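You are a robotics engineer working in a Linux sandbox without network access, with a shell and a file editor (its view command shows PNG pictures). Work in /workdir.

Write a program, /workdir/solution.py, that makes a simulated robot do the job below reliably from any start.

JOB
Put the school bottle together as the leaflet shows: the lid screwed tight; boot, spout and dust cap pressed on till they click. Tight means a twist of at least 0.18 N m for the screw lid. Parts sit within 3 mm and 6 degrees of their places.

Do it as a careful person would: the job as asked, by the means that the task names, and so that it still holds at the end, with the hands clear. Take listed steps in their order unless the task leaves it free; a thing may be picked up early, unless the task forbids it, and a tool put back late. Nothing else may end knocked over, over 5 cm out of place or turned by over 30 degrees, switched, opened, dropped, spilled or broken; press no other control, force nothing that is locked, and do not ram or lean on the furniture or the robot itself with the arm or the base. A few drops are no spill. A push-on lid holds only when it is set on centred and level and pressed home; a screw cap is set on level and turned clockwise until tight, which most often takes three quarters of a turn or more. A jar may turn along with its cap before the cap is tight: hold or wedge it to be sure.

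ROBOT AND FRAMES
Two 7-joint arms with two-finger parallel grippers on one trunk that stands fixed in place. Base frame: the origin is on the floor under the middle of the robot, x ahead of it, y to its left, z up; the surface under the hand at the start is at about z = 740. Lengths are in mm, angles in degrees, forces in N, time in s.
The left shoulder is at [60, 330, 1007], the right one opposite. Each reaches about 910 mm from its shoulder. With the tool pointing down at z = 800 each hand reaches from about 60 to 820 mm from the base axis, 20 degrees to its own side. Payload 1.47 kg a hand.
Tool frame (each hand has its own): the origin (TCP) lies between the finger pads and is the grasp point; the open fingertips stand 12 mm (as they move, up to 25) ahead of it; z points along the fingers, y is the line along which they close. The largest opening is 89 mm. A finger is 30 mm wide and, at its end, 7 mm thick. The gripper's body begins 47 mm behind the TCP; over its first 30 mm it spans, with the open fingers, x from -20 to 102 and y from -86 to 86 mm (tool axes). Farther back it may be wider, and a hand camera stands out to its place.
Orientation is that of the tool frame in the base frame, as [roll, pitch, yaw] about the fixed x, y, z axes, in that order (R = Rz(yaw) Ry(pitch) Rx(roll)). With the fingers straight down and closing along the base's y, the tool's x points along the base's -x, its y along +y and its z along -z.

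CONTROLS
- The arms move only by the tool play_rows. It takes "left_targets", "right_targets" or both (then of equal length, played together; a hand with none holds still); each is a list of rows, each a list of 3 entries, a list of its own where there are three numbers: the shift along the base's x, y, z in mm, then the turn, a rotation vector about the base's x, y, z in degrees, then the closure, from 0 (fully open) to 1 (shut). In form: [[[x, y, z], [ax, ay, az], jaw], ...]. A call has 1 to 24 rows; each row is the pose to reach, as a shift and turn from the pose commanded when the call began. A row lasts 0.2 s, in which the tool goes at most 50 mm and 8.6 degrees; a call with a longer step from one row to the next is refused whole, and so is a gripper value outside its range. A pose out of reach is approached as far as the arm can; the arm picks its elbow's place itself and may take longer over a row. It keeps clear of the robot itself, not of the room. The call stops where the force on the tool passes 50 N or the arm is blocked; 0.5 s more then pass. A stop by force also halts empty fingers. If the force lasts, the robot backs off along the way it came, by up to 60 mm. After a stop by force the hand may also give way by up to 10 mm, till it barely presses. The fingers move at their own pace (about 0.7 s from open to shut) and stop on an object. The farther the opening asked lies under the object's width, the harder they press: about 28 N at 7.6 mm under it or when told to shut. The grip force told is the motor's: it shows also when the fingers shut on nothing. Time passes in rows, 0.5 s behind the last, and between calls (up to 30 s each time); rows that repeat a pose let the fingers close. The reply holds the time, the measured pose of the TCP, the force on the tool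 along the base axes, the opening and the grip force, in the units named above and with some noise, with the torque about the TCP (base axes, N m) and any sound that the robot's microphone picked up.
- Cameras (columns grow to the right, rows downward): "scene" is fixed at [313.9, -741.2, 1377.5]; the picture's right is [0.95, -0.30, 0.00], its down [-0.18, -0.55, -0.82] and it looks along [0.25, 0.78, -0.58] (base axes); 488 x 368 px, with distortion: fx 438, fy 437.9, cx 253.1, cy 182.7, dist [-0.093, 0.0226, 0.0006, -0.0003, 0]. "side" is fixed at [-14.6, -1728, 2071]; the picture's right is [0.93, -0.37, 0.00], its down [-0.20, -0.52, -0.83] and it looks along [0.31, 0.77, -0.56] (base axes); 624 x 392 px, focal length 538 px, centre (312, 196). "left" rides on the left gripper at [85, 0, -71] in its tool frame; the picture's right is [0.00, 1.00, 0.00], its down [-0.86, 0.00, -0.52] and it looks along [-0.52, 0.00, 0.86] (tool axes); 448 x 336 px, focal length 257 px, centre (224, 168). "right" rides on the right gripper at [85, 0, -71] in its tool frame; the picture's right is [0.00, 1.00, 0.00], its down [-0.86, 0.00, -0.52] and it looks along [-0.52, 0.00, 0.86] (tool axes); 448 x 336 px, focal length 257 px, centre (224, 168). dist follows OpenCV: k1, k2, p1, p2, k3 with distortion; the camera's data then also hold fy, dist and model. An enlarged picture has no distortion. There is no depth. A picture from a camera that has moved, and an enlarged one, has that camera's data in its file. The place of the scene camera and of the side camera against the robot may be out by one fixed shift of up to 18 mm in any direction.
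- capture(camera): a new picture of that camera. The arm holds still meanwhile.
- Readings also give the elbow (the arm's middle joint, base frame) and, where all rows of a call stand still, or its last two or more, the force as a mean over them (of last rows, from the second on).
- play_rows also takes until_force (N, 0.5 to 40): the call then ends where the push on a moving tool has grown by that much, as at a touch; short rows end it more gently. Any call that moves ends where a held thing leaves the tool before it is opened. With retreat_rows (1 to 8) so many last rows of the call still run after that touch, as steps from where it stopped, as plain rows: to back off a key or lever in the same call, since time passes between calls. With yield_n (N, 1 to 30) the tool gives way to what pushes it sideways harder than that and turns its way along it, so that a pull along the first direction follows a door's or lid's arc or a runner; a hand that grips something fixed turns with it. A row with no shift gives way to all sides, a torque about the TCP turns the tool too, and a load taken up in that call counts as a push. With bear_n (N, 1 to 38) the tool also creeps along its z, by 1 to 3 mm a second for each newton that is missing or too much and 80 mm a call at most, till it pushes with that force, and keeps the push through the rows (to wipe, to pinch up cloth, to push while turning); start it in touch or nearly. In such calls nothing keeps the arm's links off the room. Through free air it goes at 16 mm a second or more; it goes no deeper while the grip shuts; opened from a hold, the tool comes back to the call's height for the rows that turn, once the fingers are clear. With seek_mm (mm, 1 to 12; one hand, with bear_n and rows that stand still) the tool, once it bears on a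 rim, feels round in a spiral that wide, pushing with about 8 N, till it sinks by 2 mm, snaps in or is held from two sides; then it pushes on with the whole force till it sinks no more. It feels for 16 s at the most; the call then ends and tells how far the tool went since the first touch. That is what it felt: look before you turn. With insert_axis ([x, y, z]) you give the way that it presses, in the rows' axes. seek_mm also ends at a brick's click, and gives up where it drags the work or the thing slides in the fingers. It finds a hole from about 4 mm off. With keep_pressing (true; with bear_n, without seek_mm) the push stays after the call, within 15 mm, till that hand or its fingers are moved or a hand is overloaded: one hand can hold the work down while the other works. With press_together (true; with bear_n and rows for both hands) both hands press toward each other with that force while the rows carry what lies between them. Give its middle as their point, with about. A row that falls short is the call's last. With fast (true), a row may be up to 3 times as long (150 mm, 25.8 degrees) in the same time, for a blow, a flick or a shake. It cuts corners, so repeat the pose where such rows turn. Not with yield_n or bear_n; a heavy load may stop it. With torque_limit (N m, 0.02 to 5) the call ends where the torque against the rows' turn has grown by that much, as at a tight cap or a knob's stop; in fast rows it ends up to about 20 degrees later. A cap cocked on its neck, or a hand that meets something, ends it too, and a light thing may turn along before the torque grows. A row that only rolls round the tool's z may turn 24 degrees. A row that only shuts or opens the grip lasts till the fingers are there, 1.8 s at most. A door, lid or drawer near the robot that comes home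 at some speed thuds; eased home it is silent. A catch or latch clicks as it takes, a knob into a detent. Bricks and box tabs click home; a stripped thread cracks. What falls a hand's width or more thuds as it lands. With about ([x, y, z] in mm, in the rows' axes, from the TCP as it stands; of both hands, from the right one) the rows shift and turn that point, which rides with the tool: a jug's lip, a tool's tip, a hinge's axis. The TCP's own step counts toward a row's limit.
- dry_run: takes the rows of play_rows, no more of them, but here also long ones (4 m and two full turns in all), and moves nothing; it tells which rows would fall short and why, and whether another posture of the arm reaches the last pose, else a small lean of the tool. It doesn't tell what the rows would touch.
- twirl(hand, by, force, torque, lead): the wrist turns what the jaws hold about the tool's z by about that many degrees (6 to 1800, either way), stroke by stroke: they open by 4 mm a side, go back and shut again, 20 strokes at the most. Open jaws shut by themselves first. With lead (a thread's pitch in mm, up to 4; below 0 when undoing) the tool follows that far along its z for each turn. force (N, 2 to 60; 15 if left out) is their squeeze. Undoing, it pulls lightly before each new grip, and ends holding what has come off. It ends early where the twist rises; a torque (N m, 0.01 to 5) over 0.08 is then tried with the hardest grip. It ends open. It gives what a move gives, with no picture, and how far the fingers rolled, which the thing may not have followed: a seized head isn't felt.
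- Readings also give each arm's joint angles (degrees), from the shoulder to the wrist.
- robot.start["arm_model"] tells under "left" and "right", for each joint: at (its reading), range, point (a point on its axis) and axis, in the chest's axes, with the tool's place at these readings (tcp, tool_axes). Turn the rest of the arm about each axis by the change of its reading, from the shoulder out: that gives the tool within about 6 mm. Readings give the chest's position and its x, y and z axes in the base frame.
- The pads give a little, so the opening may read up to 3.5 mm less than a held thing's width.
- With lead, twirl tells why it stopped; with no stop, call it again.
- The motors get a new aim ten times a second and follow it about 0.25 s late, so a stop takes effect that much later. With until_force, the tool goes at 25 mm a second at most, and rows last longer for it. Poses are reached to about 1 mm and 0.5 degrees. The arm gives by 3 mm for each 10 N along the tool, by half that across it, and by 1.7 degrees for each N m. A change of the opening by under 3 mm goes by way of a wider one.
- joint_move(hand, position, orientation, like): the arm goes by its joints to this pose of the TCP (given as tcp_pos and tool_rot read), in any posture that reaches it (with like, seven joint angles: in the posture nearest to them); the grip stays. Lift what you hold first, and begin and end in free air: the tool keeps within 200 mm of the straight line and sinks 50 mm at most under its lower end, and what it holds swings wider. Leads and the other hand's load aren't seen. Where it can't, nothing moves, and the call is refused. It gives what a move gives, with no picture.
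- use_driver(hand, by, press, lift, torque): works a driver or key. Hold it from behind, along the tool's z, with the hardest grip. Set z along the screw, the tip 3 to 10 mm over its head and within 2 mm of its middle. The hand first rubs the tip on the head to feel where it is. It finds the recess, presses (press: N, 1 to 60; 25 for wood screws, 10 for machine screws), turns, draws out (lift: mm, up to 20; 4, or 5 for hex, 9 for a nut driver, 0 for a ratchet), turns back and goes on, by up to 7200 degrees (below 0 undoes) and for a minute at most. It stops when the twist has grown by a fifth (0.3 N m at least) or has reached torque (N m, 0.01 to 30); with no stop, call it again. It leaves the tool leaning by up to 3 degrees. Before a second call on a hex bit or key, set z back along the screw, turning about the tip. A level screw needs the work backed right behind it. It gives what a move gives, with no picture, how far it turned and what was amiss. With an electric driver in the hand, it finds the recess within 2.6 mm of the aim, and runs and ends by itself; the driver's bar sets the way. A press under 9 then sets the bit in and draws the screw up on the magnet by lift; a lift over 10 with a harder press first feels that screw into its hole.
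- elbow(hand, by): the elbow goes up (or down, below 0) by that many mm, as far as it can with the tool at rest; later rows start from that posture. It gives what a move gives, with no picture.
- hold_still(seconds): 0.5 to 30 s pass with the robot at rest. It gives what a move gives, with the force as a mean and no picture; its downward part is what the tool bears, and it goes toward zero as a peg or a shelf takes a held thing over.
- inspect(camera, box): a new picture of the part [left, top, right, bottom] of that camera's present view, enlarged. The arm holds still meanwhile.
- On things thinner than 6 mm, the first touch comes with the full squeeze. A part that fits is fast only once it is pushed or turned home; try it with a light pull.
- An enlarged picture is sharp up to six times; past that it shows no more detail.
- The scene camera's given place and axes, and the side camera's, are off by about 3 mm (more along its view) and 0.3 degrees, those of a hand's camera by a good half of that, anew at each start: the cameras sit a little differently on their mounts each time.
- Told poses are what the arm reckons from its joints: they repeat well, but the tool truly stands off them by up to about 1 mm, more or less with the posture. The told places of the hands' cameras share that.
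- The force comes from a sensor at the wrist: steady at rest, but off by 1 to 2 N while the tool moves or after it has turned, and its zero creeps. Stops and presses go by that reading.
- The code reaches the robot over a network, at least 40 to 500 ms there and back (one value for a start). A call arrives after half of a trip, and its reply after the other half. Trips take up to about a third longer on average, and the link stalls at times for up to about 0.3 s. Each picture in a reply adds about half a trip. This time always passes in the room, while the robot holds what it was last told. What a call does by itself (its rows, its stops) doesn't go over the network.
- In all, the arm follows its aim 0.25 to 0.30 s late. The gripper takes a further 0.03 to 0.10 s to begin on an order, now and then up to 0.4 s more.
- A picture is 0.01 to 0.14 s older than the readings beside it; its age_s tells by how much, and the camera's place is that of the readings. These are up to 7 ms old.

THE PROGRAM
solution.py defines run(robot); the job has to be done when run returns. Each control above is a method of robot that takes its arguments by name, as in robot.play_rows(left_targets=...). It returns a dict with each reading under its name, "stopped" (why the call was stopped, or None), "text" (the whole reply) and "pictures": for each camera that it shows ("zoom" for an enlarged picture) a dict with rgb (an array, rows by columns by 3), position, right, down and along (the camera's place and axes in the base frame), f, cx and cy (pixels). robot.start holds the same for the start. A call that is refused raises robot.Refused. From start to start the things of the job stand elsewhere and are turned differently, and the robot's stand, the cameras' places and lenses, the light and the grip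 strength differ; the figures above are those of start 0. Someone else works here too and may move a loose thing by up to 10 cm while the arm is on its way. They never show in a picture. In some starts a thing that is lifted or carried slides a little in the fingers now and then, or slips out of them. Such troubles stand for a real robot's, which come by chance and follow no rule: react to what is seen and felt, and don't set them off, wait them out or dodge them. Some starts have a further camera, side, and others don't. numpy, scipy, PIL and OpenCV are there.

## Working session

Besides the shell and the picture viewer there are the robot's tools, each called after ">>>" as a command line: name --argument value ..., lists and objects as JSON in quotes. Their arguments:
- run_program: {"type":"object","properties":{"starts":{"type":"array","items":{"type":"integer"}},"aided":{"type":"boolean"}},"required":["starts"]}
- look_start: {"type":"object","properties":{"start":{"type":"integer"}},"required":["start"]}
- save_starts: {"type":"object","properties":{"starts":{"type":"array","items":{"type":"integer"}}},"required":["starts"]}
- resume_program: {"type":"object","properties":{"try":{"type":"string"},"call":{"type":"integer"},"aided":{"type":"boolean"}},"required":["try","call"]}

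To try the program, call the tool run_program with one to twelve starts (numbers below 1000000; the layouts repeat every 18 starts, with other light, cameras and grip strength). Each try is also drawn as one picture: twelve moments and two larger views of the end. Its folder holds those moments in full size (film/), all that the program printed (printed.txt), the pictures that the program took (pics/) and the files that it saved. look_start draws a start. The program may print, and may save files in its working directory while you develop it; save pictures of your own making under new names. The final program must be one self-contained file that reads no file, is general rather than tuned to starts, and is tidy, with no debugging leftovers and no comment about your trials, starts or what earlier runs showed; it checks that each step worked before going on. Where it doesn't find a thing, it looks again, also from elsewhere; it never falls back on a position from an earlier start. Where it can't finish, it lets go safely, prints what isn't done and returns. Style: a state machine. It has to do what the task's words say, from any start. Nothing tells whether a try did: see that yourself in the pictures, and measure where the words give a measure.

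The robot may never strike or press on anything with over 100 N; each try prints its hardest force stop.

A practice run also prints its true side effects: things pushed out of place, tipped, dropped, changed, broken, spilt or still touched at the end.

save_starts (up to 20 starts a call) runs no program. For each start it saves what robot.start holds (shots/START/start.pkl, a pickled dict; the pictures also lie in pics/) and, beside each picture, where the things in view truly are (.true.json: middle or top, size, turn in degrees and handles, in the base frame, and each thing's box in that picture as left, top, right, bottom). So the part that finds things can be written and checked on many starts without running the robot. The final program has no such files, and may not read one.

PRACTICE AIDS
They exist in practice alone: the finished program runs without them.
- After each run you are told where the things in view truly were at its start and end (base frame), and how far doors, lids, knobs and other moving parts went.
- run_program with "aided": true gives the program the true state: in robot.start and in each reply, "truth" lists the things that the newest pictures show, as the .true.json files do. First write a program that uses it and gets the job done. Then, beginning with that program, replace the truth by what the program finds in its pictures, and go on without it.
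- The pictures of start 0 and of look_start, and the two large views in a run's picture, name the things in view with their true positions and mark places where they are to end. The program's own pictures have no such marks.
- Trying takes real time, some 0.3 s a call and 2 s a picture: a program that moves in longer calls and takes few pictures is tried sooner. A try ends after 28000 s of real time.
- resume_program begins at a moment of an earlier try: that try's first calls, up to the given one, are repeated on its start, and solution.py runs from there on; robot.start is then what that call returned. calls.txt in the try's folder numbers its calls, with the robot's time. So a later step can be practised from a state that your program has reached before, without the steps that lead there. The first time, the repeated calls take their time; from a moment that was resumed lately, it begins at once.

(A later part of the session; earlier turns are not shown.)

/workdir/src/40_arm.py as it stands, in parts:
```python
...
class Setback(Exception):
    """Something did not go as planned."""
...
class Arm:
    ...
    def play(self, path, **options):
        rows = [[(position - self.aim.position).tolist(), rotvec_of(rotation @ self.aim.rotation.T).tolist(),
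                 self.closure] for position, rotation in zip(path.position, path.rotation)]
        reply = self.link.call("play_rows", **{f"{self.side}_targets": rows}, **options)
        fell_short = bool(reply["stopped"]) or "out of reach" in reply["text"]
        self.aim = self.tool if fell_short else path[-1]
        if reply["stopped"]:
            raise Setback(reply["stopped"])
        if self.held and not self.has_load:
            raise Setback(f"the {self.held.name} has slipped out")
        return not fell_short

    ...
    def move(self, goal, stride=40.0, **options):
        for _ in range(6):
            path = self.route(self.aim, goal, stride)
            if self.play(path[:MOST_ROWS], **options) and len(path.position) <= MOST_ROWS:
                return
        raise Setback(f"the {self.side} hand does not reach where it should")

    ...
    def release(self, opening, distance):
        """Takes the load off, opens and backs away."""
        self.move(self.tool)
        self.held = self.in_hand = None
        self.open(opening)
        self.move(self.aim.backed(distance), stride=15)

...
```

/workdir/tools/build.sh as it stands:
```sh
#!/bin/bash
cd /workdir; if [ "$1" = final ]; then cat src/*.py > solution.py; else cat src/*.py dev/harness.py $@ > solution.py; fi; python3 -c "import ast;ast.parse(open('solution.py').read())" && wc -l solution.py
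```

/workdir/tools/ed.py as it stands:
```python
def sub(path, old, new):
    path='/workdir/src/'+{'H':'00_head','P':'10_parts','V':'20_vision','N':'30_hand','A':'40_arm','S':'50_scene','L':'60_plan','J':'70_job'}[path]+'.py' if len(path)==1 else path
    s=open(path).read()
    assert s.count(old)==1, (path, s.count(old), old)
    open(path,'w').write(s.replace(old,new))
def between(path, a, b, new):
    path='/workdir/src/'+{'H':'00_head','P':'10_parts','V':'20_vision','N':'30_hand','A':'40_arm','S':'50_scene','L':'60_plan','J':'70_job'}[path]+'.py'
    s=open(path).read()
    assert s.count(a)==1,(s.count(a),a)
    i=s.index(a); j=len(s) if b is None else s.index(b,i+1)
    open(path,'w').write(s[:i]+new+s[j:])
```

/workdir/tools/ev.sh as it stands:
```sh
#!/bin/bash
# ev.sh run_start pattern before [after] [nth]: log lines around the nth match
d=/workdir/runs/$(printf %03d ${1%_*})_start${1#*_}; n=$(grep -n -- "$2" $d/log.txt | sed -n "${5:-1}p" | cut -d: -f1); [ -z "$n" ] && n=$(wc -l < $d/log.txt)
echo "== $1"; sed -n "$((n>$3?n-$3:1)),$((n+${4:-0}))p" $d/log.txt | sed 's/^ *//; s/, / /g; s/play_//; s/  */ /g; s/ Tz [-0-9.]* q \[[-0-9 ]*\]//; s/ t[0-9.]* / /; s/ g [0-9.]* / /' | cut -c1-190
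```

View /workdir/runs/019_start15/film.png

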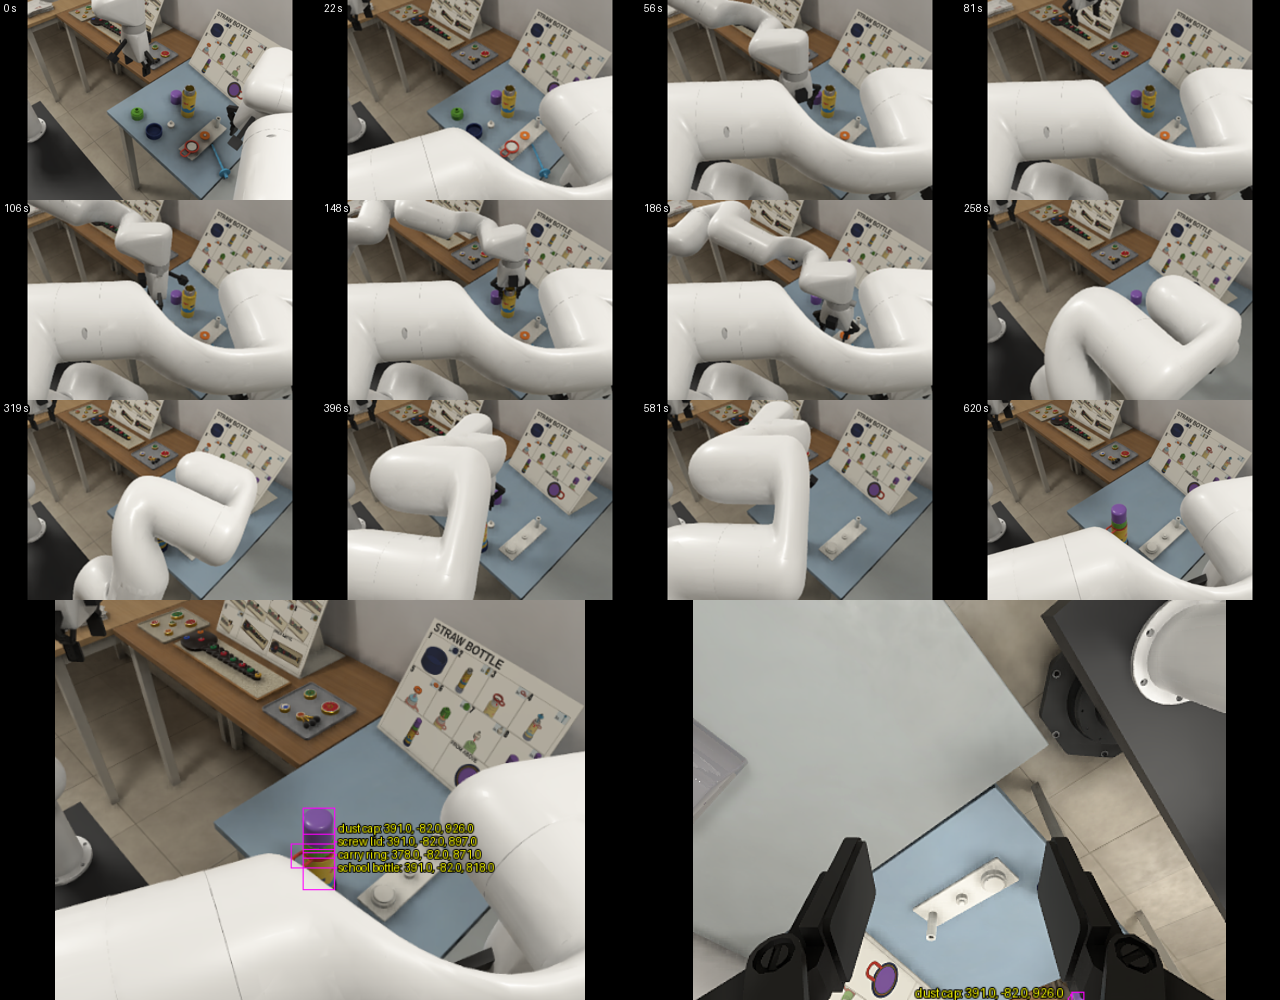

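```bash
cd /workdir; tools/ev.sh 19_3 PRINT 4 3; grep -v '^    #' runs/019_start15/log.txt | sed -n '/^PLAN/,$p' | grep -E "^(PLAN boot|PRINT|FIND|RECOV)|boot q" | cut -c1-150; grep -h -c snap runs/019*/log.txt; cat runs/019_start0/calls.txt | tail -3
```

```text
== 19_3
#67 r 1 [606.5 -64.4 859.8] [-180.0 0.0 -70.2] w 56.1 F [0.1 0.1 -0.3]
#68 r 5 [606.2 -64.8 885.6] [-180.0 0.1 -70.2] w 56.1 F [0.0 0.0 -1.1]
CARRY bottle right #68 t94.0
#69 r 13 [543.0 28.9 922.2] [-179.8 -0.3 -65.4] w 0.0 F [-1.0 0.7 0.4] !! stopped in row 8 (right hand): the held thing left the tool; the commanded pose is now the measured one
PRINT CARRY: stopped in row 8 (right hand): the held thing left the tool; the commanded pose is now the measured one
RECOVER bottle right #69 t96.0
#70 r 1 [545.1 26.0 921.8] [-179.9 -0.4 -65.7] w 0.0 F [-0.2 -0.1 -0.5]
PRINT RECOVER: the bottle has slipped out
PLAN boot right #60 t93.9
  fit40 #66 boot q1.00 n173 at [415.5 -25.  752.6] tilt 0.0 d [-0.5 -0.  -0.2  0.  -0.   0. ] err [ 0.5  0.  -0.4] true tilt 0
  fit41 #69 boot q0.99 n191 at [415.1 -24.8 752.3] tilt 0.0 d [-0.4  0.2 -0.3 -0.  -0.   0. ] err [ 0.1  0.2 -0.7] true tilt 0
  fit42 #74 boot q0.91 n191 at [389.2 -80.8 775. ] tilt 0.5 d [-0.2  0.4 -0.  -0.1  0.5  0. ] err [ 0.2  0.2 -1. ] true tilt 0
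  fit43 #90 boot q1.00 n261 at [389.2 -81.4 752.4] tilt 1.1 d [-0.8 -1.4 -0.5 -0.7 -0.9 -0. ] err [ 0.2 -0.4 -0.6] true tilt 0
  fit48 #103 boot q0.97 n168 at [389.5 -81.1 752.7] tilt 0.0 d [ 0.3  0.3 -0.1  0.  -0.   0. ] err [ 0.5 -0.1 -0.3] true tilt 0
PRINT The lid bears 0.34 N m.
PRINT APPROACH: the spout is not seen where it was
RECOVER spout left #347 t501.4
FIND_STACK spout left #350 t505.4
PRINT The bottle is put together.
3
3
3
3
3
0
383 537.5 s inspect
384 541.3 s play_rows
385 542.6 s elbow
```

```bash
cd /workdir/tools && python3 - <<'EOF'
from ed import *
sub('A','''        self.move(self.tool)
        self.held = self.in_hand = None
''','''        self.held = self.in_hand = None
        self.move(self.tool)
''')
sub('A','''            raise Setback(reply["stopped"])
''','''            raise Setback(reply["stopped"].split(";")[0])
''')
EOF
cd ..; tools/build.sh
```

```text
1607 solution.py
```

>>> run_program --starts '[3,4,5,6,7,8,9,10,11,13,16,17]' --aided true

```text
start 3: the program ran to its end; ended at 484 s after 389 calls; force stops 0; side effects: none; picture: runs/020_start3/film.png
truly, at the start (base frame, mm): bottle boot middle [488.0, 103.0, 753.0], turned -91.0 degrees; carry ring middle [489.0, -260.0, 762.0], turned -180.0 degrees; drinking straw middle [481.0, -351.0, 753.0], turned -81.0 degrees; sealing ring middle [578.0, -260.0, 760.0], turned 90.0 degrees; school bottle middle [606.0, -63.0, 813.0], turned 45.0 degrees; screw lid middle [585.0, 34.0, 761.0], turned 174.0 degrees; drinking spout middle [470.0, -110.0, 755.0], turned 7.0 degrees; dust cap middle [555.0, -148.0, 764.0], turned 178.0 degrees; drying stand middle [573.0, -260.0, 770.0], turned -90.0 degrees
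truly, at the end (base frame, mm): bottle boot middle [491.0, 104.0, 753.0], turned -97.0 degrees; carry ring middle [478.0, 106.0, 871.0], turned 173.0 degrees; drinking straw middle [492.0, 105.0, 837.0], turned 145.0 degrees; sealing ring middle [492.0, 104.0, 896.0], turned 114.0 degrees; school bottle middle [491.0, 104.0, 818.0], turned 52.0 degrees; screw lid middle [491.0, 104.0, 897.0], turned -13.0 degrees; drinking spout middle [491.0, 104.0, 924.0], turned 37.0 degrees; dust cap middle [491.0, 104.0, 926.0], turned -161.0 degrees
The lid bears 0.29 N m.; The bottle is put together.

start 4: the program ran to its end; ended at 592 s after 401 calls; force stops 0; side effects: sb hood is still touched; picture: runs/020_start4/film.png
truly, at the start (base frame, mm): bottle boot middle [472.0, -43.0, 753.0], turned 139.0 degrees; carry ring middle [407.0, -211.0, 762.0], turned -171.0 degrees; drinking straw middle [696.0, -98.0, 753.0], turned 158.0 degrees; sealing ring middle [495.0, -197.0, 760.0], turned 99.0 degrees; school bottle middle [752.0, -250.0, 813.0], turned -86.0 degrees; screw lid middle [638.0, 123.0, 761.0], turned -106.0 degrees; drinking spout middle [605.0, 8.0, 755.0], turned -143.0 degrees; dust cap middle [572.0, -66.0, 764.0], turned 174.0 degrees; drying stand middle [490.0, -197.0, 770.0], turned -81.0 degrees
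truly, at the end (base frame, mm): bottle boot middle [475.0, -43.0, 753.0], turned 128.0 degrees; carry ring middle [462.0, -41.0, 871.0], turned 170.0 degrees; drinking straw middle [475.0, -43.0, 837.0], turned 136.0 degrees; sealing ring middle [475.0, -44.0, 896.0], turned 109.0 degrees; school bottle middle [475.0, -43.0, 818.0], turned -76.0 degrees; screw lid middle [475.0, -43.0, 897.0], turned 35.0 degrees; drinking spout middle [475.0, -43.0, 924.0], turned -143.0 degrees; dust cap middle [302.0, 465.0, 1071.0], turned -142.0 degrees
The lid bears 0.34 N m.; PUT_DOWN: no hand finds room or reach to put the dust cap down x23; GIVE_UP: no hand finds room or reach to put the dust cap down; Not done: dust cap.

start 5: the program ran to its end; ended at 559 s after 423 calls; force stops 0; side effects: none; picture: runs/020_start5/film.png
truly, at the start (base frame, mm): bottle boot middle [346.0, -198.0, 753.0], turned 107.0 degrees; carry ring middle [452.0, -179.0, 762.0], turned -180.0 degrees; drinking straw middle [339.0, -46.0, 751.0], turned 62.0 degrees; sealing ring middle [541.0, -178.0, 760.0], turned 90.0 degrees; school bottle middle [567.0, 171.0, 813.0], turned 177.0 degrees; screw lid middle [338.0, 63.0, 761.0], turned -39.0 degrees; drinking spout middle [587.0, -41.0, 755.0], turned -49.0 degrees; dust cap middle [413.0, 176.0, 764.0], turned -66.0 degrees; drying stand middle [536.0, -178.0, 770.0], turned -90.0 degrees
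truly, at the end (base frame, mm): bottle boot middle [491.0, 51.0, 753.0], turned 34.0 degrees; carry ring middle [478.0, 52.0, 871.0], turned 176.0 degrees; drinking straw middle [491.0, 51.0, 837.0], turned -32.0 degrees; sealing ring middle [491.0, 51.0, 896.0], turned 90.0 degrees; school bottle middle [491.0, 51.0, 818.0], turned 157.0 degrees; screw lid middle [491.0, 51.0, 897.0], turned 99.0 degrees; drinking spout middle [491.0, 51.0, 924.0], turned -46.0 degrees; dust cap middle [491.0, 51.0, 926.0], turned -86.0 degrees
The lid bears 0.33 N m.; The bottle is put together.

start 6: the program ran to its end; ended at 547 s after 418 calls; force stops 0; side effects: none; picture: runs/020_start6/film.png
truly, at the start (base frame, mm): bottle boot middle [439.0, 237.0, 753.0], turned 26.0 degrees; carry ring middle [450.0, -145.0, 762.0], turned -175.0 degrees; drinking straw middle [634.0, -118.0, 753.0], turned -130.0 degrees; sealing ring middle [539.0, -136.0, 760.0], turned 95.0 degrees; school bottle middle [433.0, 4.0, 813.0], turned 104.0 degrees; screw lid middle [718.0, 15.0, 761.0], turned 169.0 degrees; drinking spout middle [617.0, 116.0, 755.0], turned 74.0 degrees; dust cap middle [554.0, 87.0, 764.0], turned 176.0 degrees; drying stand middle [534.0, -137.0, 770.0], turned -85.0 degrees; bottle leaflet middle [883.0, 42.0, 873.0], turned -84.0 degrees
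truly, at the end (base frame, mm): bottle boot middle [439.0, 143.0, 753.0], turned 37.0 degrees; carry ring middle [424.0, 144.0, 871.0], turned 176.0 degrees; drinking straw middle [439.0, 143.0, 837.0], turned -32.0 degrees; sealing ring middle [439.0, 143.0, 896.0], turned 126.0 degrees; school bottle middle [439.0, 143.0, 818.0], turned 105.0 degrees; screw lid middle [439.0, 143.0, 897.0], turned -33.0 degrees; drinking spout middle [439.0, 143.0, 924.0], turned 75.0 degrees; dust cap middle [439.0, 143.0, 926.0], turned -174.0 degrees; heat knob middle [538.0, -660.0, 749.0], turned -40.0 degrees
The lid bears 0.30 N m.; The bottle is put together.

start 7: the program ran to its end; ended at 529 s after 433 calls; force stops 0; side effects: none; picture: runs/020_start7/film.png
truly, at the start (base frame, mm): bottle boot middle [492.0, 42.0, 753.0], turned 83.0 degrees; carry ring middle [434.0, -107.0, 762.0], turned 174.0 degrees; drinking straw middle [608.0, 33.0, 753.0], turned -144.0 degrees; sealing ring middle [523.0, -116.0, 760.0], turned 84.0 degrees; school bottle middle [671.0, 237.0, 813.0], turned 154.0 degrees; screw lid middle [682.0, -73.0, 761.0], turned -71.0 degrees; drinking spout middle [531.0, 197.0, 755.0], turned 2.0 degrees; dust cap middle [361.0, 50.0, 764.0], turned -52.0 degrees; drying stand middle [518.0, -115.0, 770.0], turned -96.0 degrees
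truly, at the end (base frame, mm): bottle boot middle [414.0, 171.0, 753.0], turned 83.0 degrees; carry ring middle [400.0, 170.0, 871.0], turned -175.0 degrees; drinking straw middle [414.0, 171.0, 836.0], turned 57.0 degrees; sealing ring middle [415.0, 171.0, 896.0], turned 101.0 degrees; school bottle middle [414.0, 171.0, 818.0], turned 136.0 degrees; screw lid middle [414.0, 171.0, 897.0], turned 128.0 degrees; drinking spout middle [414.0, 171.0, 924.0], turned 3.0 degrees; dust cap middle [414.0, 171.0, 926.0], turned -32.0 degrees; heat knob middle [488.0, -660.0, 749.0], turned -40.0 degrees
The lid bears 0.37 N m.; APPROACH: the spout is not seen where it was; The bottle is put together.

start 8: the program ran to its end; ended at 547 s after 391 calls; force stops 0; side effects: none; picture: runs/020_start8/film.png
truly, at the start (base frame, mm): bottle boot middle [478.0, 146.0, 753.0], turned -139.0 degrees; carry ring middle [474.0, -141.0, 762.0], turned -166.0 degrees; drinking straw middle [628.0, -153.0, 763.0], turned 50.0 degrees; sealing ring middle [560.0, -119.0, 760.0], turned 105.0 degrees; school bottle middle [494.0, -4.0, 813.0], turned -87.0 degrees; screw lid middle [586.0, 87.0, 761.0], turned 155.0 degrees; drinking spout middle [360.0, 3.0, 755.0], turned -51.0 degrees; dust cap middle [671.0, 53.0, 764.0], turned 119.0 degrees; drying stand middle [555.0, -120.0, 770.0], turned -76.0 degrees
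truly, at the end (base frame, mm): bottle boot middle [483.0, 232.0, 753.0], turned -167.0 degrees; carry ring middle [467.0, -143.0, 757.0], turned -169.0 degrees; drinking straw middle [628.0, -153.0, 763.0], turned 50.0 degrees; sealing ring middle [560.0, -119.0, 760.0], turned 105.0 degrees; school bottle middle [483.0, 232.0, 818.0], turned -51.0 degrees; screw lid middle [586.0, 87.0, 761.0], turned 155.0 degrees; drinking spout middle [360.0, 3.0, 755.0], turned -51.0 degrees; dust cap middle [671.0, 53.0, 764.0], turned 119.0 degrees; heat knob middle [488.0, -660.0, 749.0], turned -40.0 degrees
GRASP: stopped in row 5 (left hand): the held thing left the tool; APPROACH: the carry ring is not seen where it was x7; Not done: carry ring, straw, sealing ring, lid, spout, dust cap.

start 9: the program ran to its end; ended at 607 s after 403 calls; force stops 0; side effects: none; picture: runs/020_start9/film.png
truly, at the start (base frame, mm): bottle boot middle [626.0, -70.0, 753.0], turned 135.0 degrees; carry ring middle [486.0, -201.0, 762.0], turned 180.0 degrees; drinking straw middle [419.0, -270.0, 753.0], turned 65.0 degrees; sealing ring middle [575.0, -201.0, 760.0], turned 90.0 degrees; school bottle middle [513.0, -94.0, 813.0], turned -152.0 degrees; screw lid middle [430.0, -40.0, 761.0], turned -2.0 degrees; drinking spout middle [480.0, 50.0, 755.0], turned -135.0 degrees; dust cap middle [483.0, 128.0, 764.0], turned -43.0 degrees; drying stand middle [570.0, -201.0, 770.0], turned -90.0 degrees; plait tassel middle [673.0, 322.0, 754.0], turned -90.0 degrees
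truly, at the end (base frame, mm): bottle boot middle [379.0, -156.0, 753.0], turned 63.0 degrees; carry ring middle [365.0, -155.0, 871.0], turned 169.0 degrees; drinking straw middle [378.0, -156.0, 837.0], turned 145.0 degrees; sealing ring middle [378.0, -156.0, 896.0], turned 91.0 degrees; school bottle middle [379.0, -156.0, 818.0], turned -172.0 degrees; screw lid middle [379.0, -156.0, 897.0], turned 135.0 degrees; drinking spout middle [379.0, -156.0, 924.0], turned -155.0 degrees; dust cap middle [379.0, -156.0, 926.0], turned -73.0 degrees
The lid bears 0.41 N m.; The bottle is put together.

start 10: the program ran to its end; ended at 582 s after 407 calls; force stops 0; side effects: none; picture: runs/020_start10/film.png
truly, at the start (base frame, mm): bottle boot middle [551.0, 87.0, 753.0], turned 147.0 degrees; carry ring middle [423.0, -40.0, 762.0], turned -175.0 degrees; drinking straw middle [689.0, -118.0, 753.0], turned 41.0 degrees; sealing ring middle [512.0, -33.0, 760.0], turned 95.0 degrees; school bottle middle [693.0, 69.0, 813.0], turned 131.0 degrees; screw lid middle [707.0, 202.0, 761.0], turned -133.0 degrees; drinking spout middle [496.0, 163.0, 755.0], turned 81.0 degrees; dust cap middle [408.0, 93.0, 764.0], turned 32.0 degrees; drying stand middle [507.0, -33.0, 770.0], turned -85.0 degrees
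truly, at the end (base frame, mm): bottle boot middle [551.0, 88.0, 753.0], turned 143.0 degrees; carry ring middle [536.0, 90.0, 871.0], turned 170.0 degrees; drinking straw middle [550.0, 88.0, 837.0], turned 117.0 degrees; sealing ring middle [550.0, 88.0, 896.0], turned 110.0 degrees; school bottle middle [551.0, 88.0, 818.0], turned 126.0 degrees; screw lid middle [551.0, 88.0, 897.0], turned 22.0 degrees; drinking spout middle [551.0, 88.0, 924.0], turned 72.0 degrees; dust cap middle [551.0, 88.0, 926.0], turned 13.0 degrees; heat knob middle [538.0, -610.0, 749.0], turned -40.0 degrees
The lid bears 0.28 N m.; The bottle is put together.

start 11: the program ran to its end; ended at 621 s after 472 calls; force stops 0; side effects: none; picture: runs/020_start11/film.png
truly, at the start (base frame, mm): bottle boot middle [522.0, 64.0, 753.0], turned 153.0 degrees; carry ring middle [507.0, -174.0, 762.0], turned 172.0 degrees; drinking straw middle [394.0, -126.0, 753.0], turned 16.0 degrees; sealing ring middle [595.0, -186.0, 760.0], turned 82.0 degrees; school bottle middle [643.0, -45.0, 813.0], turned 102.0 degrees; screw lid middle [431.0, 48.0, 761.0], turned -16.0 degrees; drinking spout middle [470.0, 191.0, 755.0], turned -177.0 degrees; dust cap middle [615.0, 156.0, 764.0], turned 10.0 degrees; drying stand middle [590.0, -185.0, 770.0], turned -98.0 degrees; plait tassel middle [723.0, 372.0, 754.0], turned -90.0 degrees; moon ornament middle [716.0, 450.0, 750.0], turned -90.0 degrees; jewellery tray middle [763.0, 405.0, 745.0], turned -90.0 degrees; large head jewel middle [803.0, 365.0, 750.0], turned -90.0 degrees
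truly, at the end (base frame, mm): bottle boot middle [523.0, 68.0, 753.0], turned 146.0 degrees; carry ring middle [510.0, 68.0, 871.0], turned 176.0 degrees; drinking straw middle [523.0, 68.0, 837.0], turned 146.0 degrees; sealing ring middle [524.0, 67.0, 896.0], turned 114.0 degrees; school bottle middle [523.0, 68.0, 818.0], turned 104.0 degrees; screw lid middle [523.0, 68.0, 897.0], turned 147.0 degrees; drinking spout middle [523.0, 68.0, 924.0], turned 163.0 degrees; dust cap middle [523.0, 68.0, 926.0], turned 1.0 degrees
CALIBRATE: the views of the boot do not agree; CALIBRATE: the views of the lid do not agree; The lid bears 0.30 N m.; GRASP: the dust cap is not between the fingers; The bottle is put together.

start 13: the program ran to its end; ended at 523 s after 416 calls; force stops 0; side effects: none; picture: runs/020_start13/film.png
truly, at the start (base frame, mm): bottle boot middle [623.0, -68.0, 753.0], turned 98.0 degrees; carry ring middle [476.0, -222.0, 762.0], turned -166.0 degrees; drinking straw middle [385.0, -111.0, 753.0], turned -51.0 degrees; sealing ring middle [563.0, -200.0, 760.0], turned 104.0 degrees; school bottle middle [582.0, 47.0, 813.0], turned 84.0 degrees; screw lid middle [441.0, 39.0, 761.0], turned -161.0 degrees; drinking spout middle [362.0, 138.0, 755.0], turned 121.0 degrees; dust cap middle [337.0, 28.0, 764.0], turned 110.0 degrees; plait tassel middle [673.0, 322.0, 754.0], turned -90.0 degrees; moon ornament middle [666.0, 400.0, 750.0], turned -90.0 degrees; jewellery tray middle [713.0, 355.0, 745.0], turned -90.0 degrees; large head jewel middle [753.0, 315.0, 750.0], turned -90.0 degrees; drying stand middle [558.0, -202.0, 770.0], turned -76.0 degrees; medium medallion middle [758.0, 400.0, 750.0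], turned -90.0 degrees; bottle leaflet middle [847.0, -31.0, 873.0], turned -86.0 degrees
truly, at the end (base frame, mm): bottle boot middle [511.0, -66.0, 753.0], turned 148.0 degrees; carry ring middle [498.0, -64.0, 871.0], turned 173.0 degrees; drinking straw middle [511.0, -66.0, 837.0], turned -72.0 degrees; sealing ring middle [511.0, -67.0, 896.0], turned 104.0 degrees; school bottle middle [511.0, -66.0, 818.0], turned 63.0 degrees; screw lid middle [511.0, -66.0, 897.0], turned -34.0 degrees; drinking spout middle [511.0, -66.0, 924.0], turned 81.0 degrees; dust cap middle [511.0, -66.0, 926.0], turned 80.0 degrees
The lid bears 0.40 N m.; The bottle is put together.

start 16: the program ran to its end; ended at 723 s after 416 calls; force stops 0; side effects: none; picture: runs/020_start16/film.png
truly, at the start (base frame, mm): bottle boot middle [446.0, 262.0, 753.0], turned -93.0 degrees; carry ring middle [424.0, -67.0, 762.0], turned 177.0 degrees; drinking straw middle [550.0, 156.0, 753.0], turned 30.0 degrees; sealing ring middle [513.0, -72.0, 760.0], turned 87.0 degrees; school bottle middle [688.0, 251.0, 813.0], turned 60.0 degrees; screw lid middle [420.0, 80.0, 761.0], turned -91.0 degrees; drinking spout middle [547.0, 9.0, 755.0], turned 119.0 degrees; dust cap middle [677.0, 114.0, 764.0], turned 127.0 degrees; drying stand middle [508.0, -72.0, 770.0], turned -93.0 degrees; plait tassel middle [673.0, 472.0, 754.0], turned -90.0 degrees; moon ornament middle [666.0, 550.0, 750.0], turned -90.0 degrees; jewellery tray middle [713.0, 505.0, 745.0], turned -90.0 degrees; large head jewel middle [753.0, 465.0, 750.0], turned -90.0 degrees; bottle leaflet middle [846.0, 58.0, 873.0], turned -90.0 degrees; medium medallion middle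 [758.0, 550.0, 750.0], turned -90.0 degrees
truly, at the end (base frame, mm): bottle boot middle [380.0, 182.0, 753.0], turned -157.0 degrees; carry ring middle [367.0, 181.0, 871.0], turned -177.0 degrees; drinking straw middle [380.0, 181.0, 837.0], turned 42.0 degrees; sealing ring middle [380.0, 182.0, 896.0], turned 112.0 degrees; school bottle middle [380.0, 182.0, 818.0], turned 45.0 degrees; screw lid middle [380.0, 182.0, 897.0], turned 96.0 degrees; drinking spout middle [380.0, 182.0, 924.0], turned 150.0 degrees; dust cap middle [380.0, 182.0, 926.0], turned 127.0 degrees; heat knob middle [488.0, -610.0, 749.0], turned -40.0 degrees; clear cover middle [638.0, -535.0, 793.0], turned -90.0 degrees
The lid bears 0.35 N m.; The bottle is put together.

start 17: the program ran to its end; ended at 591 s after 463 calls; force stops 0; side effects: none; picture: runs/020_start17/film.png
truly, at the start (base frame, mm): bottle boot middle [617.0, -61.0, 753.0], turned 3.0 degrees; carry ring middle [489.0, -160.0, 762.0], turned -180.0 degrees; drinking straw middle [485.0, -268.0, 753.0], turned 117.0 degrees; sealing ring middle [578.0, -160.0, 760.0], turned 90.0 degrees; school bottle middle [683.0, 84.0, 813.0], turned -14.0 degrees; screw lid middle [446.0, 32.0, 761.0], turned -40.0 degrees; drinking spout middle [391.0, 173.0, 755.0], turned -26.0 degrees; dust cap middle [539.0, 97.0, 764.0], turned 74.0 degrees; drying stand middle [573.0, -160.0, 770.0], turned -90.0 degrees; plait tassel middle [723.0, 372.0, 754.0], turned -90.0 degrees
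truly, at the end (base frame, mm): bottle boot middle [468.0, -6.0, 753.0], turned 131.0 degrees; carry ring middle [456.0, -8.0, 871.0], turned -172.0 degrees; drinking straw middle [469.0, -6.0, 836.0], turned -152.0 degrees; sealing ring middle [468.0, -5.0, 896.0], turned 108.0 degrees; school bottle middle [469.0, -6.0, 818.0], turned -25.0 degrees; screw lid middle [468.0, -6.0, 897.0], turned 125.0 degrees; drinking spout middle [468.0, -6.0, 924.0], turned -56.0 degrees; dust cap middle [468.0, -6.0, 926.0], turned 64.0 degrees
CALIBRATE: the views of the lid do not agree; The lid bears 0.36 N m.; The bottle is put together.
```

```bash
cd /workdir && ls && wc -l src/*.py && cat src/00_head.py src/10_parts.py
```

```text
dev
pics
runs
shots
solution.py
src
start0
tools
view
  103 src/00_head.py
  123 src/10_parts.py
  309 src/20_vision.py
  111 src/30_hand.py
  201 src/40_arm.py
  118 src/50_scene.py
  126 src/60_plan.py
  461 src/70_job.py
 1552 total
"""Puts the school bottle together: boot, carry ring, straw, sealing ring, lid, spout, dust cap.

Lengths are in mm, angles in degrees, forces in N and torques in N m, all in the base frame
unless a name says otherwise. Every part is a solid of revolution with a colour of its own;
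its pose is the middle of its lower end and the direction of its axis.
"""
import itertools
from dataclasses import dataclass, replace
from enum import Enum, auto
from functools import cached_property

import cv2
import numpy as np
from scipy import ndimage
from scipy.spatial.transform import Rotation

TABLE_Z = 740.0
UP = np.array([0.0, 0.0, 1.0])
TOOL_DOWN = np.diag([1.0, -1.0, -1.0])


# ---------------------------------------------------------------- geometry

def unit(v):
    v = np.asarray(v, float)
    return v / np.maximum(np.linalg.norm(v, axis=-1, keepdims=True), 1e-9)


def length(v):
    return np.linalg.norm(v, axis=-1)


def dot(a, b):
    return np.sum(a * b, axis=-1)


def rejected(v, direction):
    """The part of v that is at right angles to a unit direction."""
    return v - dot(v, direction)[..., None] * direction


def turned(rotvec):
    return Rotation.from_rotvec(np.array(rotvec, float), degrees=True).as_matrix()


def rotvec_of(matrix):
    return Rotation.from_matrix(matrix).as_rotvec(degrees=True)


def angle_between(a, b):
    return np.degrees(np.arccos(np.clip(dot(unit(a), unit(b)), -1, 1)))


def swing(a, b):
    """The shortest rotation vector that takes direction a to direction b."""
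    return unit(np.cross(a, b)) * angle_between(a, b)[..., None]


def bearing(angle):
    """The level unit vector(s) at that angle from the base's x."""
    angle = np.radians(angle)
    return np.stack([np.cos(angle), np.sin(angle), np.zeros_like(angle)], axis=-1)


def heading(v):
    return np.degrees(np.arctan2(v[..., 1], v[..., 0]))


def wrap(angle):
    return (angle + 180) % 360 - 180


def at_height(point, z):
    return np.array([point[0], point[1], z], float)


def across(axis):
    """Two unit vectors at right angles to the axis and to each other."""
    first = unit(np.cross(axis, np.eye(3)[np.argmin(np.abs(axis))]))
    return first, np.cross(axis, first)


@dataclass(frozen=True)
class Pose:
    foot: np.ndarray
    axis: np.ndarray
    loop: np.ndarray = None  # the carry ring's loop points this way

    def point(self, height):
        return self.foot + np.multiply.outer(height, self.axis)

    def moved(self, rotation, shift):
        loop = None if self.loop is None else rotation @ self.loop
        return Pose(rotation @ self.foot + shift, rotation @ self.axis, loop)

    def shifted(self, shift):
        return replace(self, foot=self.foot + shift)

    @property
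    def tilt(self):
        return angle_between(self.axis, UP)


# ---------------------------------------------------------------- the parts

@dataclass(frozen=True)
class Colour:
    """A ray in the plane of log(red / green), log(blue / green), from the table's own tint."""
    hue: float
    spread: float
    strength: float
    or_dark: bool = False


NAVY = Colour(100, 26, 0.40)
PURPLE = Colour(50, 22, 0.40)
RED = Colour(-15, 20, 0.72)
ORANGE = Colour(-51, 15, 0.85)
YELLOW = Colour(-77, 15, 0.70)
GREEN = Colour(-111, 20, 0.65)
SKY = Colour(162, 28, 0.36)
WHITE = Colour(-45, 60, 0.13)
HOLLOW = replace(YELLOW, or_dark=True)


@dataclass(frozen=True)
class Shape:
    """Convex pieces on one axis, each a list of (radius, height) circles."""
    name: str
    colour: Colour
    pieces: tuple
    bare: tuple = ()  # pieces of another colour
    bore: float = 0.0  # radius of a hole that one sees through
    rests: tuple = ((0, 0),)  # how it may be found: the tilt of its axis, and how far above the table

    @cached_property
    def profile(self):
        return np.vstack(self.pieces + self.bare)

    @property
    def radius(self):
        return self.profile[:, 0].max()

    @property
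    def height(self):
        return self.profile[:, 1].max()

    @property
    def middle(self):
        return (self.profile[:, 1].min() + self.height) / 2

    @property
    def span(self):
        """Radius of a ball round its middle that holds it."""
        return length(self.profile - [0, self.middle]).max()

    def lowest(self, pose):
        return np.min(pose.point(self.profile[:, 1])[:, 2] - self.profile[:, 0] * length(pose.axis[:2]))

    def resting(self, spot, axis, raised=0.0):
        """Its pose with the middle over a spot, on the table or that far above it."""
        pose = Pose(spot - self.middle * axis, axis)
        return pose.shifted(UP * (TABLE_Z + raised - self.lowest(pose)))


def drum(radius, low, high):
    return (radius, low), (radius, high)


ON_PEG = 17.4  # the drying stand holds the two rings this far above the table


def tilts(*angles):
    return tuple((angle, 0) for angle in angles)


BOOT = Shape("boot", NAVY, (((31.5, 0), (32.1, 0.8), (32.1, 25.7)),), rests=tilts(0, 90))
BOTTLE = Shape("bottle", YELLOW, (((26.4, 0), (28, 2), (28, 120.6), (26.8, 121.6)),),
               bare=(drum(20, 121.6, 145.5),), rests=tilts(0, 90))
RING = Shape("carry ring", RED, (drum(26.95, 0, 8.1),), bore=21.5, rests=((0, ON_PEG), (0, 0)))
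STRAW = Shape("straw", SKY, (drum(4, 0, 122), ((14.4, 122), (16.8, 125), (16.8, 129)), drum(20.15, 129, 132.1),
                             ((5.9, 132.1), (5.9, 148.7), (4.6, 150.1))), rests=tilts(83))
SEAL = Shape("sealing ring", ORANGE, (drum(19, 0, 4.5),), bore=7.0, rests=((0, ON_PEG), (0, 0)))
LID = Shape("lid", GREEN, (drum(25.95, 0, 25), drum(20.5, 25, 31), ((10, 31), (10, 40), (9, 41))),
            rests=tilts(0, 90, 137, 180))
SPOUT = Shape("spout", WHITE, (drum(14.2, 0, 13), ((14.1, 13), (5.5, 18)), ((5.5, 18), (5, 30), (4, 31.1))),
              rests=tilts(0, 90, 118))
CAP = Shape("dust cap", PURPLE, (((25, 0), (24.9, 42.5), (24, 44.4), (20.2, 47.6)),), rests=tilts(0, 90, 180))

MOUTH = Shape("bottle's mouth", HOLLOW, (((17.4, 145.3),),))
FLANGE = Shape("straw's flange", SKY, STRAW.pieces[2:])
SEEN_FROM_ABOVE = {BOTTLE: MOUTH, STRAW: FLANGE}


@dataclass(frozen=True)
class Step:
    """One picture of the leaflet."""
    part: Shape
    width: float  # of the part where it is gripped
    grip_low: float  # the fingers reach down to this height on the part
    pitches: tuple  # angles between fingers and axis, the best first; above 0 the camera is on the foot's side
    seat: float  # height of its foot above the table once it is set on
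    onto: Shape = None  # the part of the stack that it is lined up with
    push: float = 1.5  # the most that it is pressed with
    clicks: bool = False

    @property
    def opening(self):
        return self.width + 17


ANY_PITCH = (0,) + tuple(sign * angle for angle in (4, 8, 13, 18, 30, 45, 60, 75, 90, 135) for sign in (-1, 1))
STEPS = (
    Step(BOOT, 64, 5, ANY_PITCH, 0),
    Step(BOTTLE, 56, 98, ANY_PITCH, 5, BOOT, push=22, clicks=True),
    Step(RING, 54, -0.2, (0,), 126.8, BOTTLE),
    Step(STRAW, 11.8, 134.2, (83, 90, 72, 60), 21.5, BOTTLE),
    Step(SEAL, 38, -0.2, (0,), 153.8, STRAW),
    Step(LID, 52, 6, ANY_PITCH, 143, SEAL, push=4.5),
    Step(SPOUT, 28.4, 2.5, ANY_PITCH, 168.7, LID, push=30, clicks=True),
    Step(CAP, 50, 16, ANY_PITCH, 162.7, LID, push=30, clicks=True),
)
STEP_OF = {step.part: step for step in STEPS}
LID_TIGHT_SEAT = 137.5
THREAD_PITCH = 4.0
TIGHTENING_TORQUE, PROOF_TORQUE = 0.40, 0.26
```

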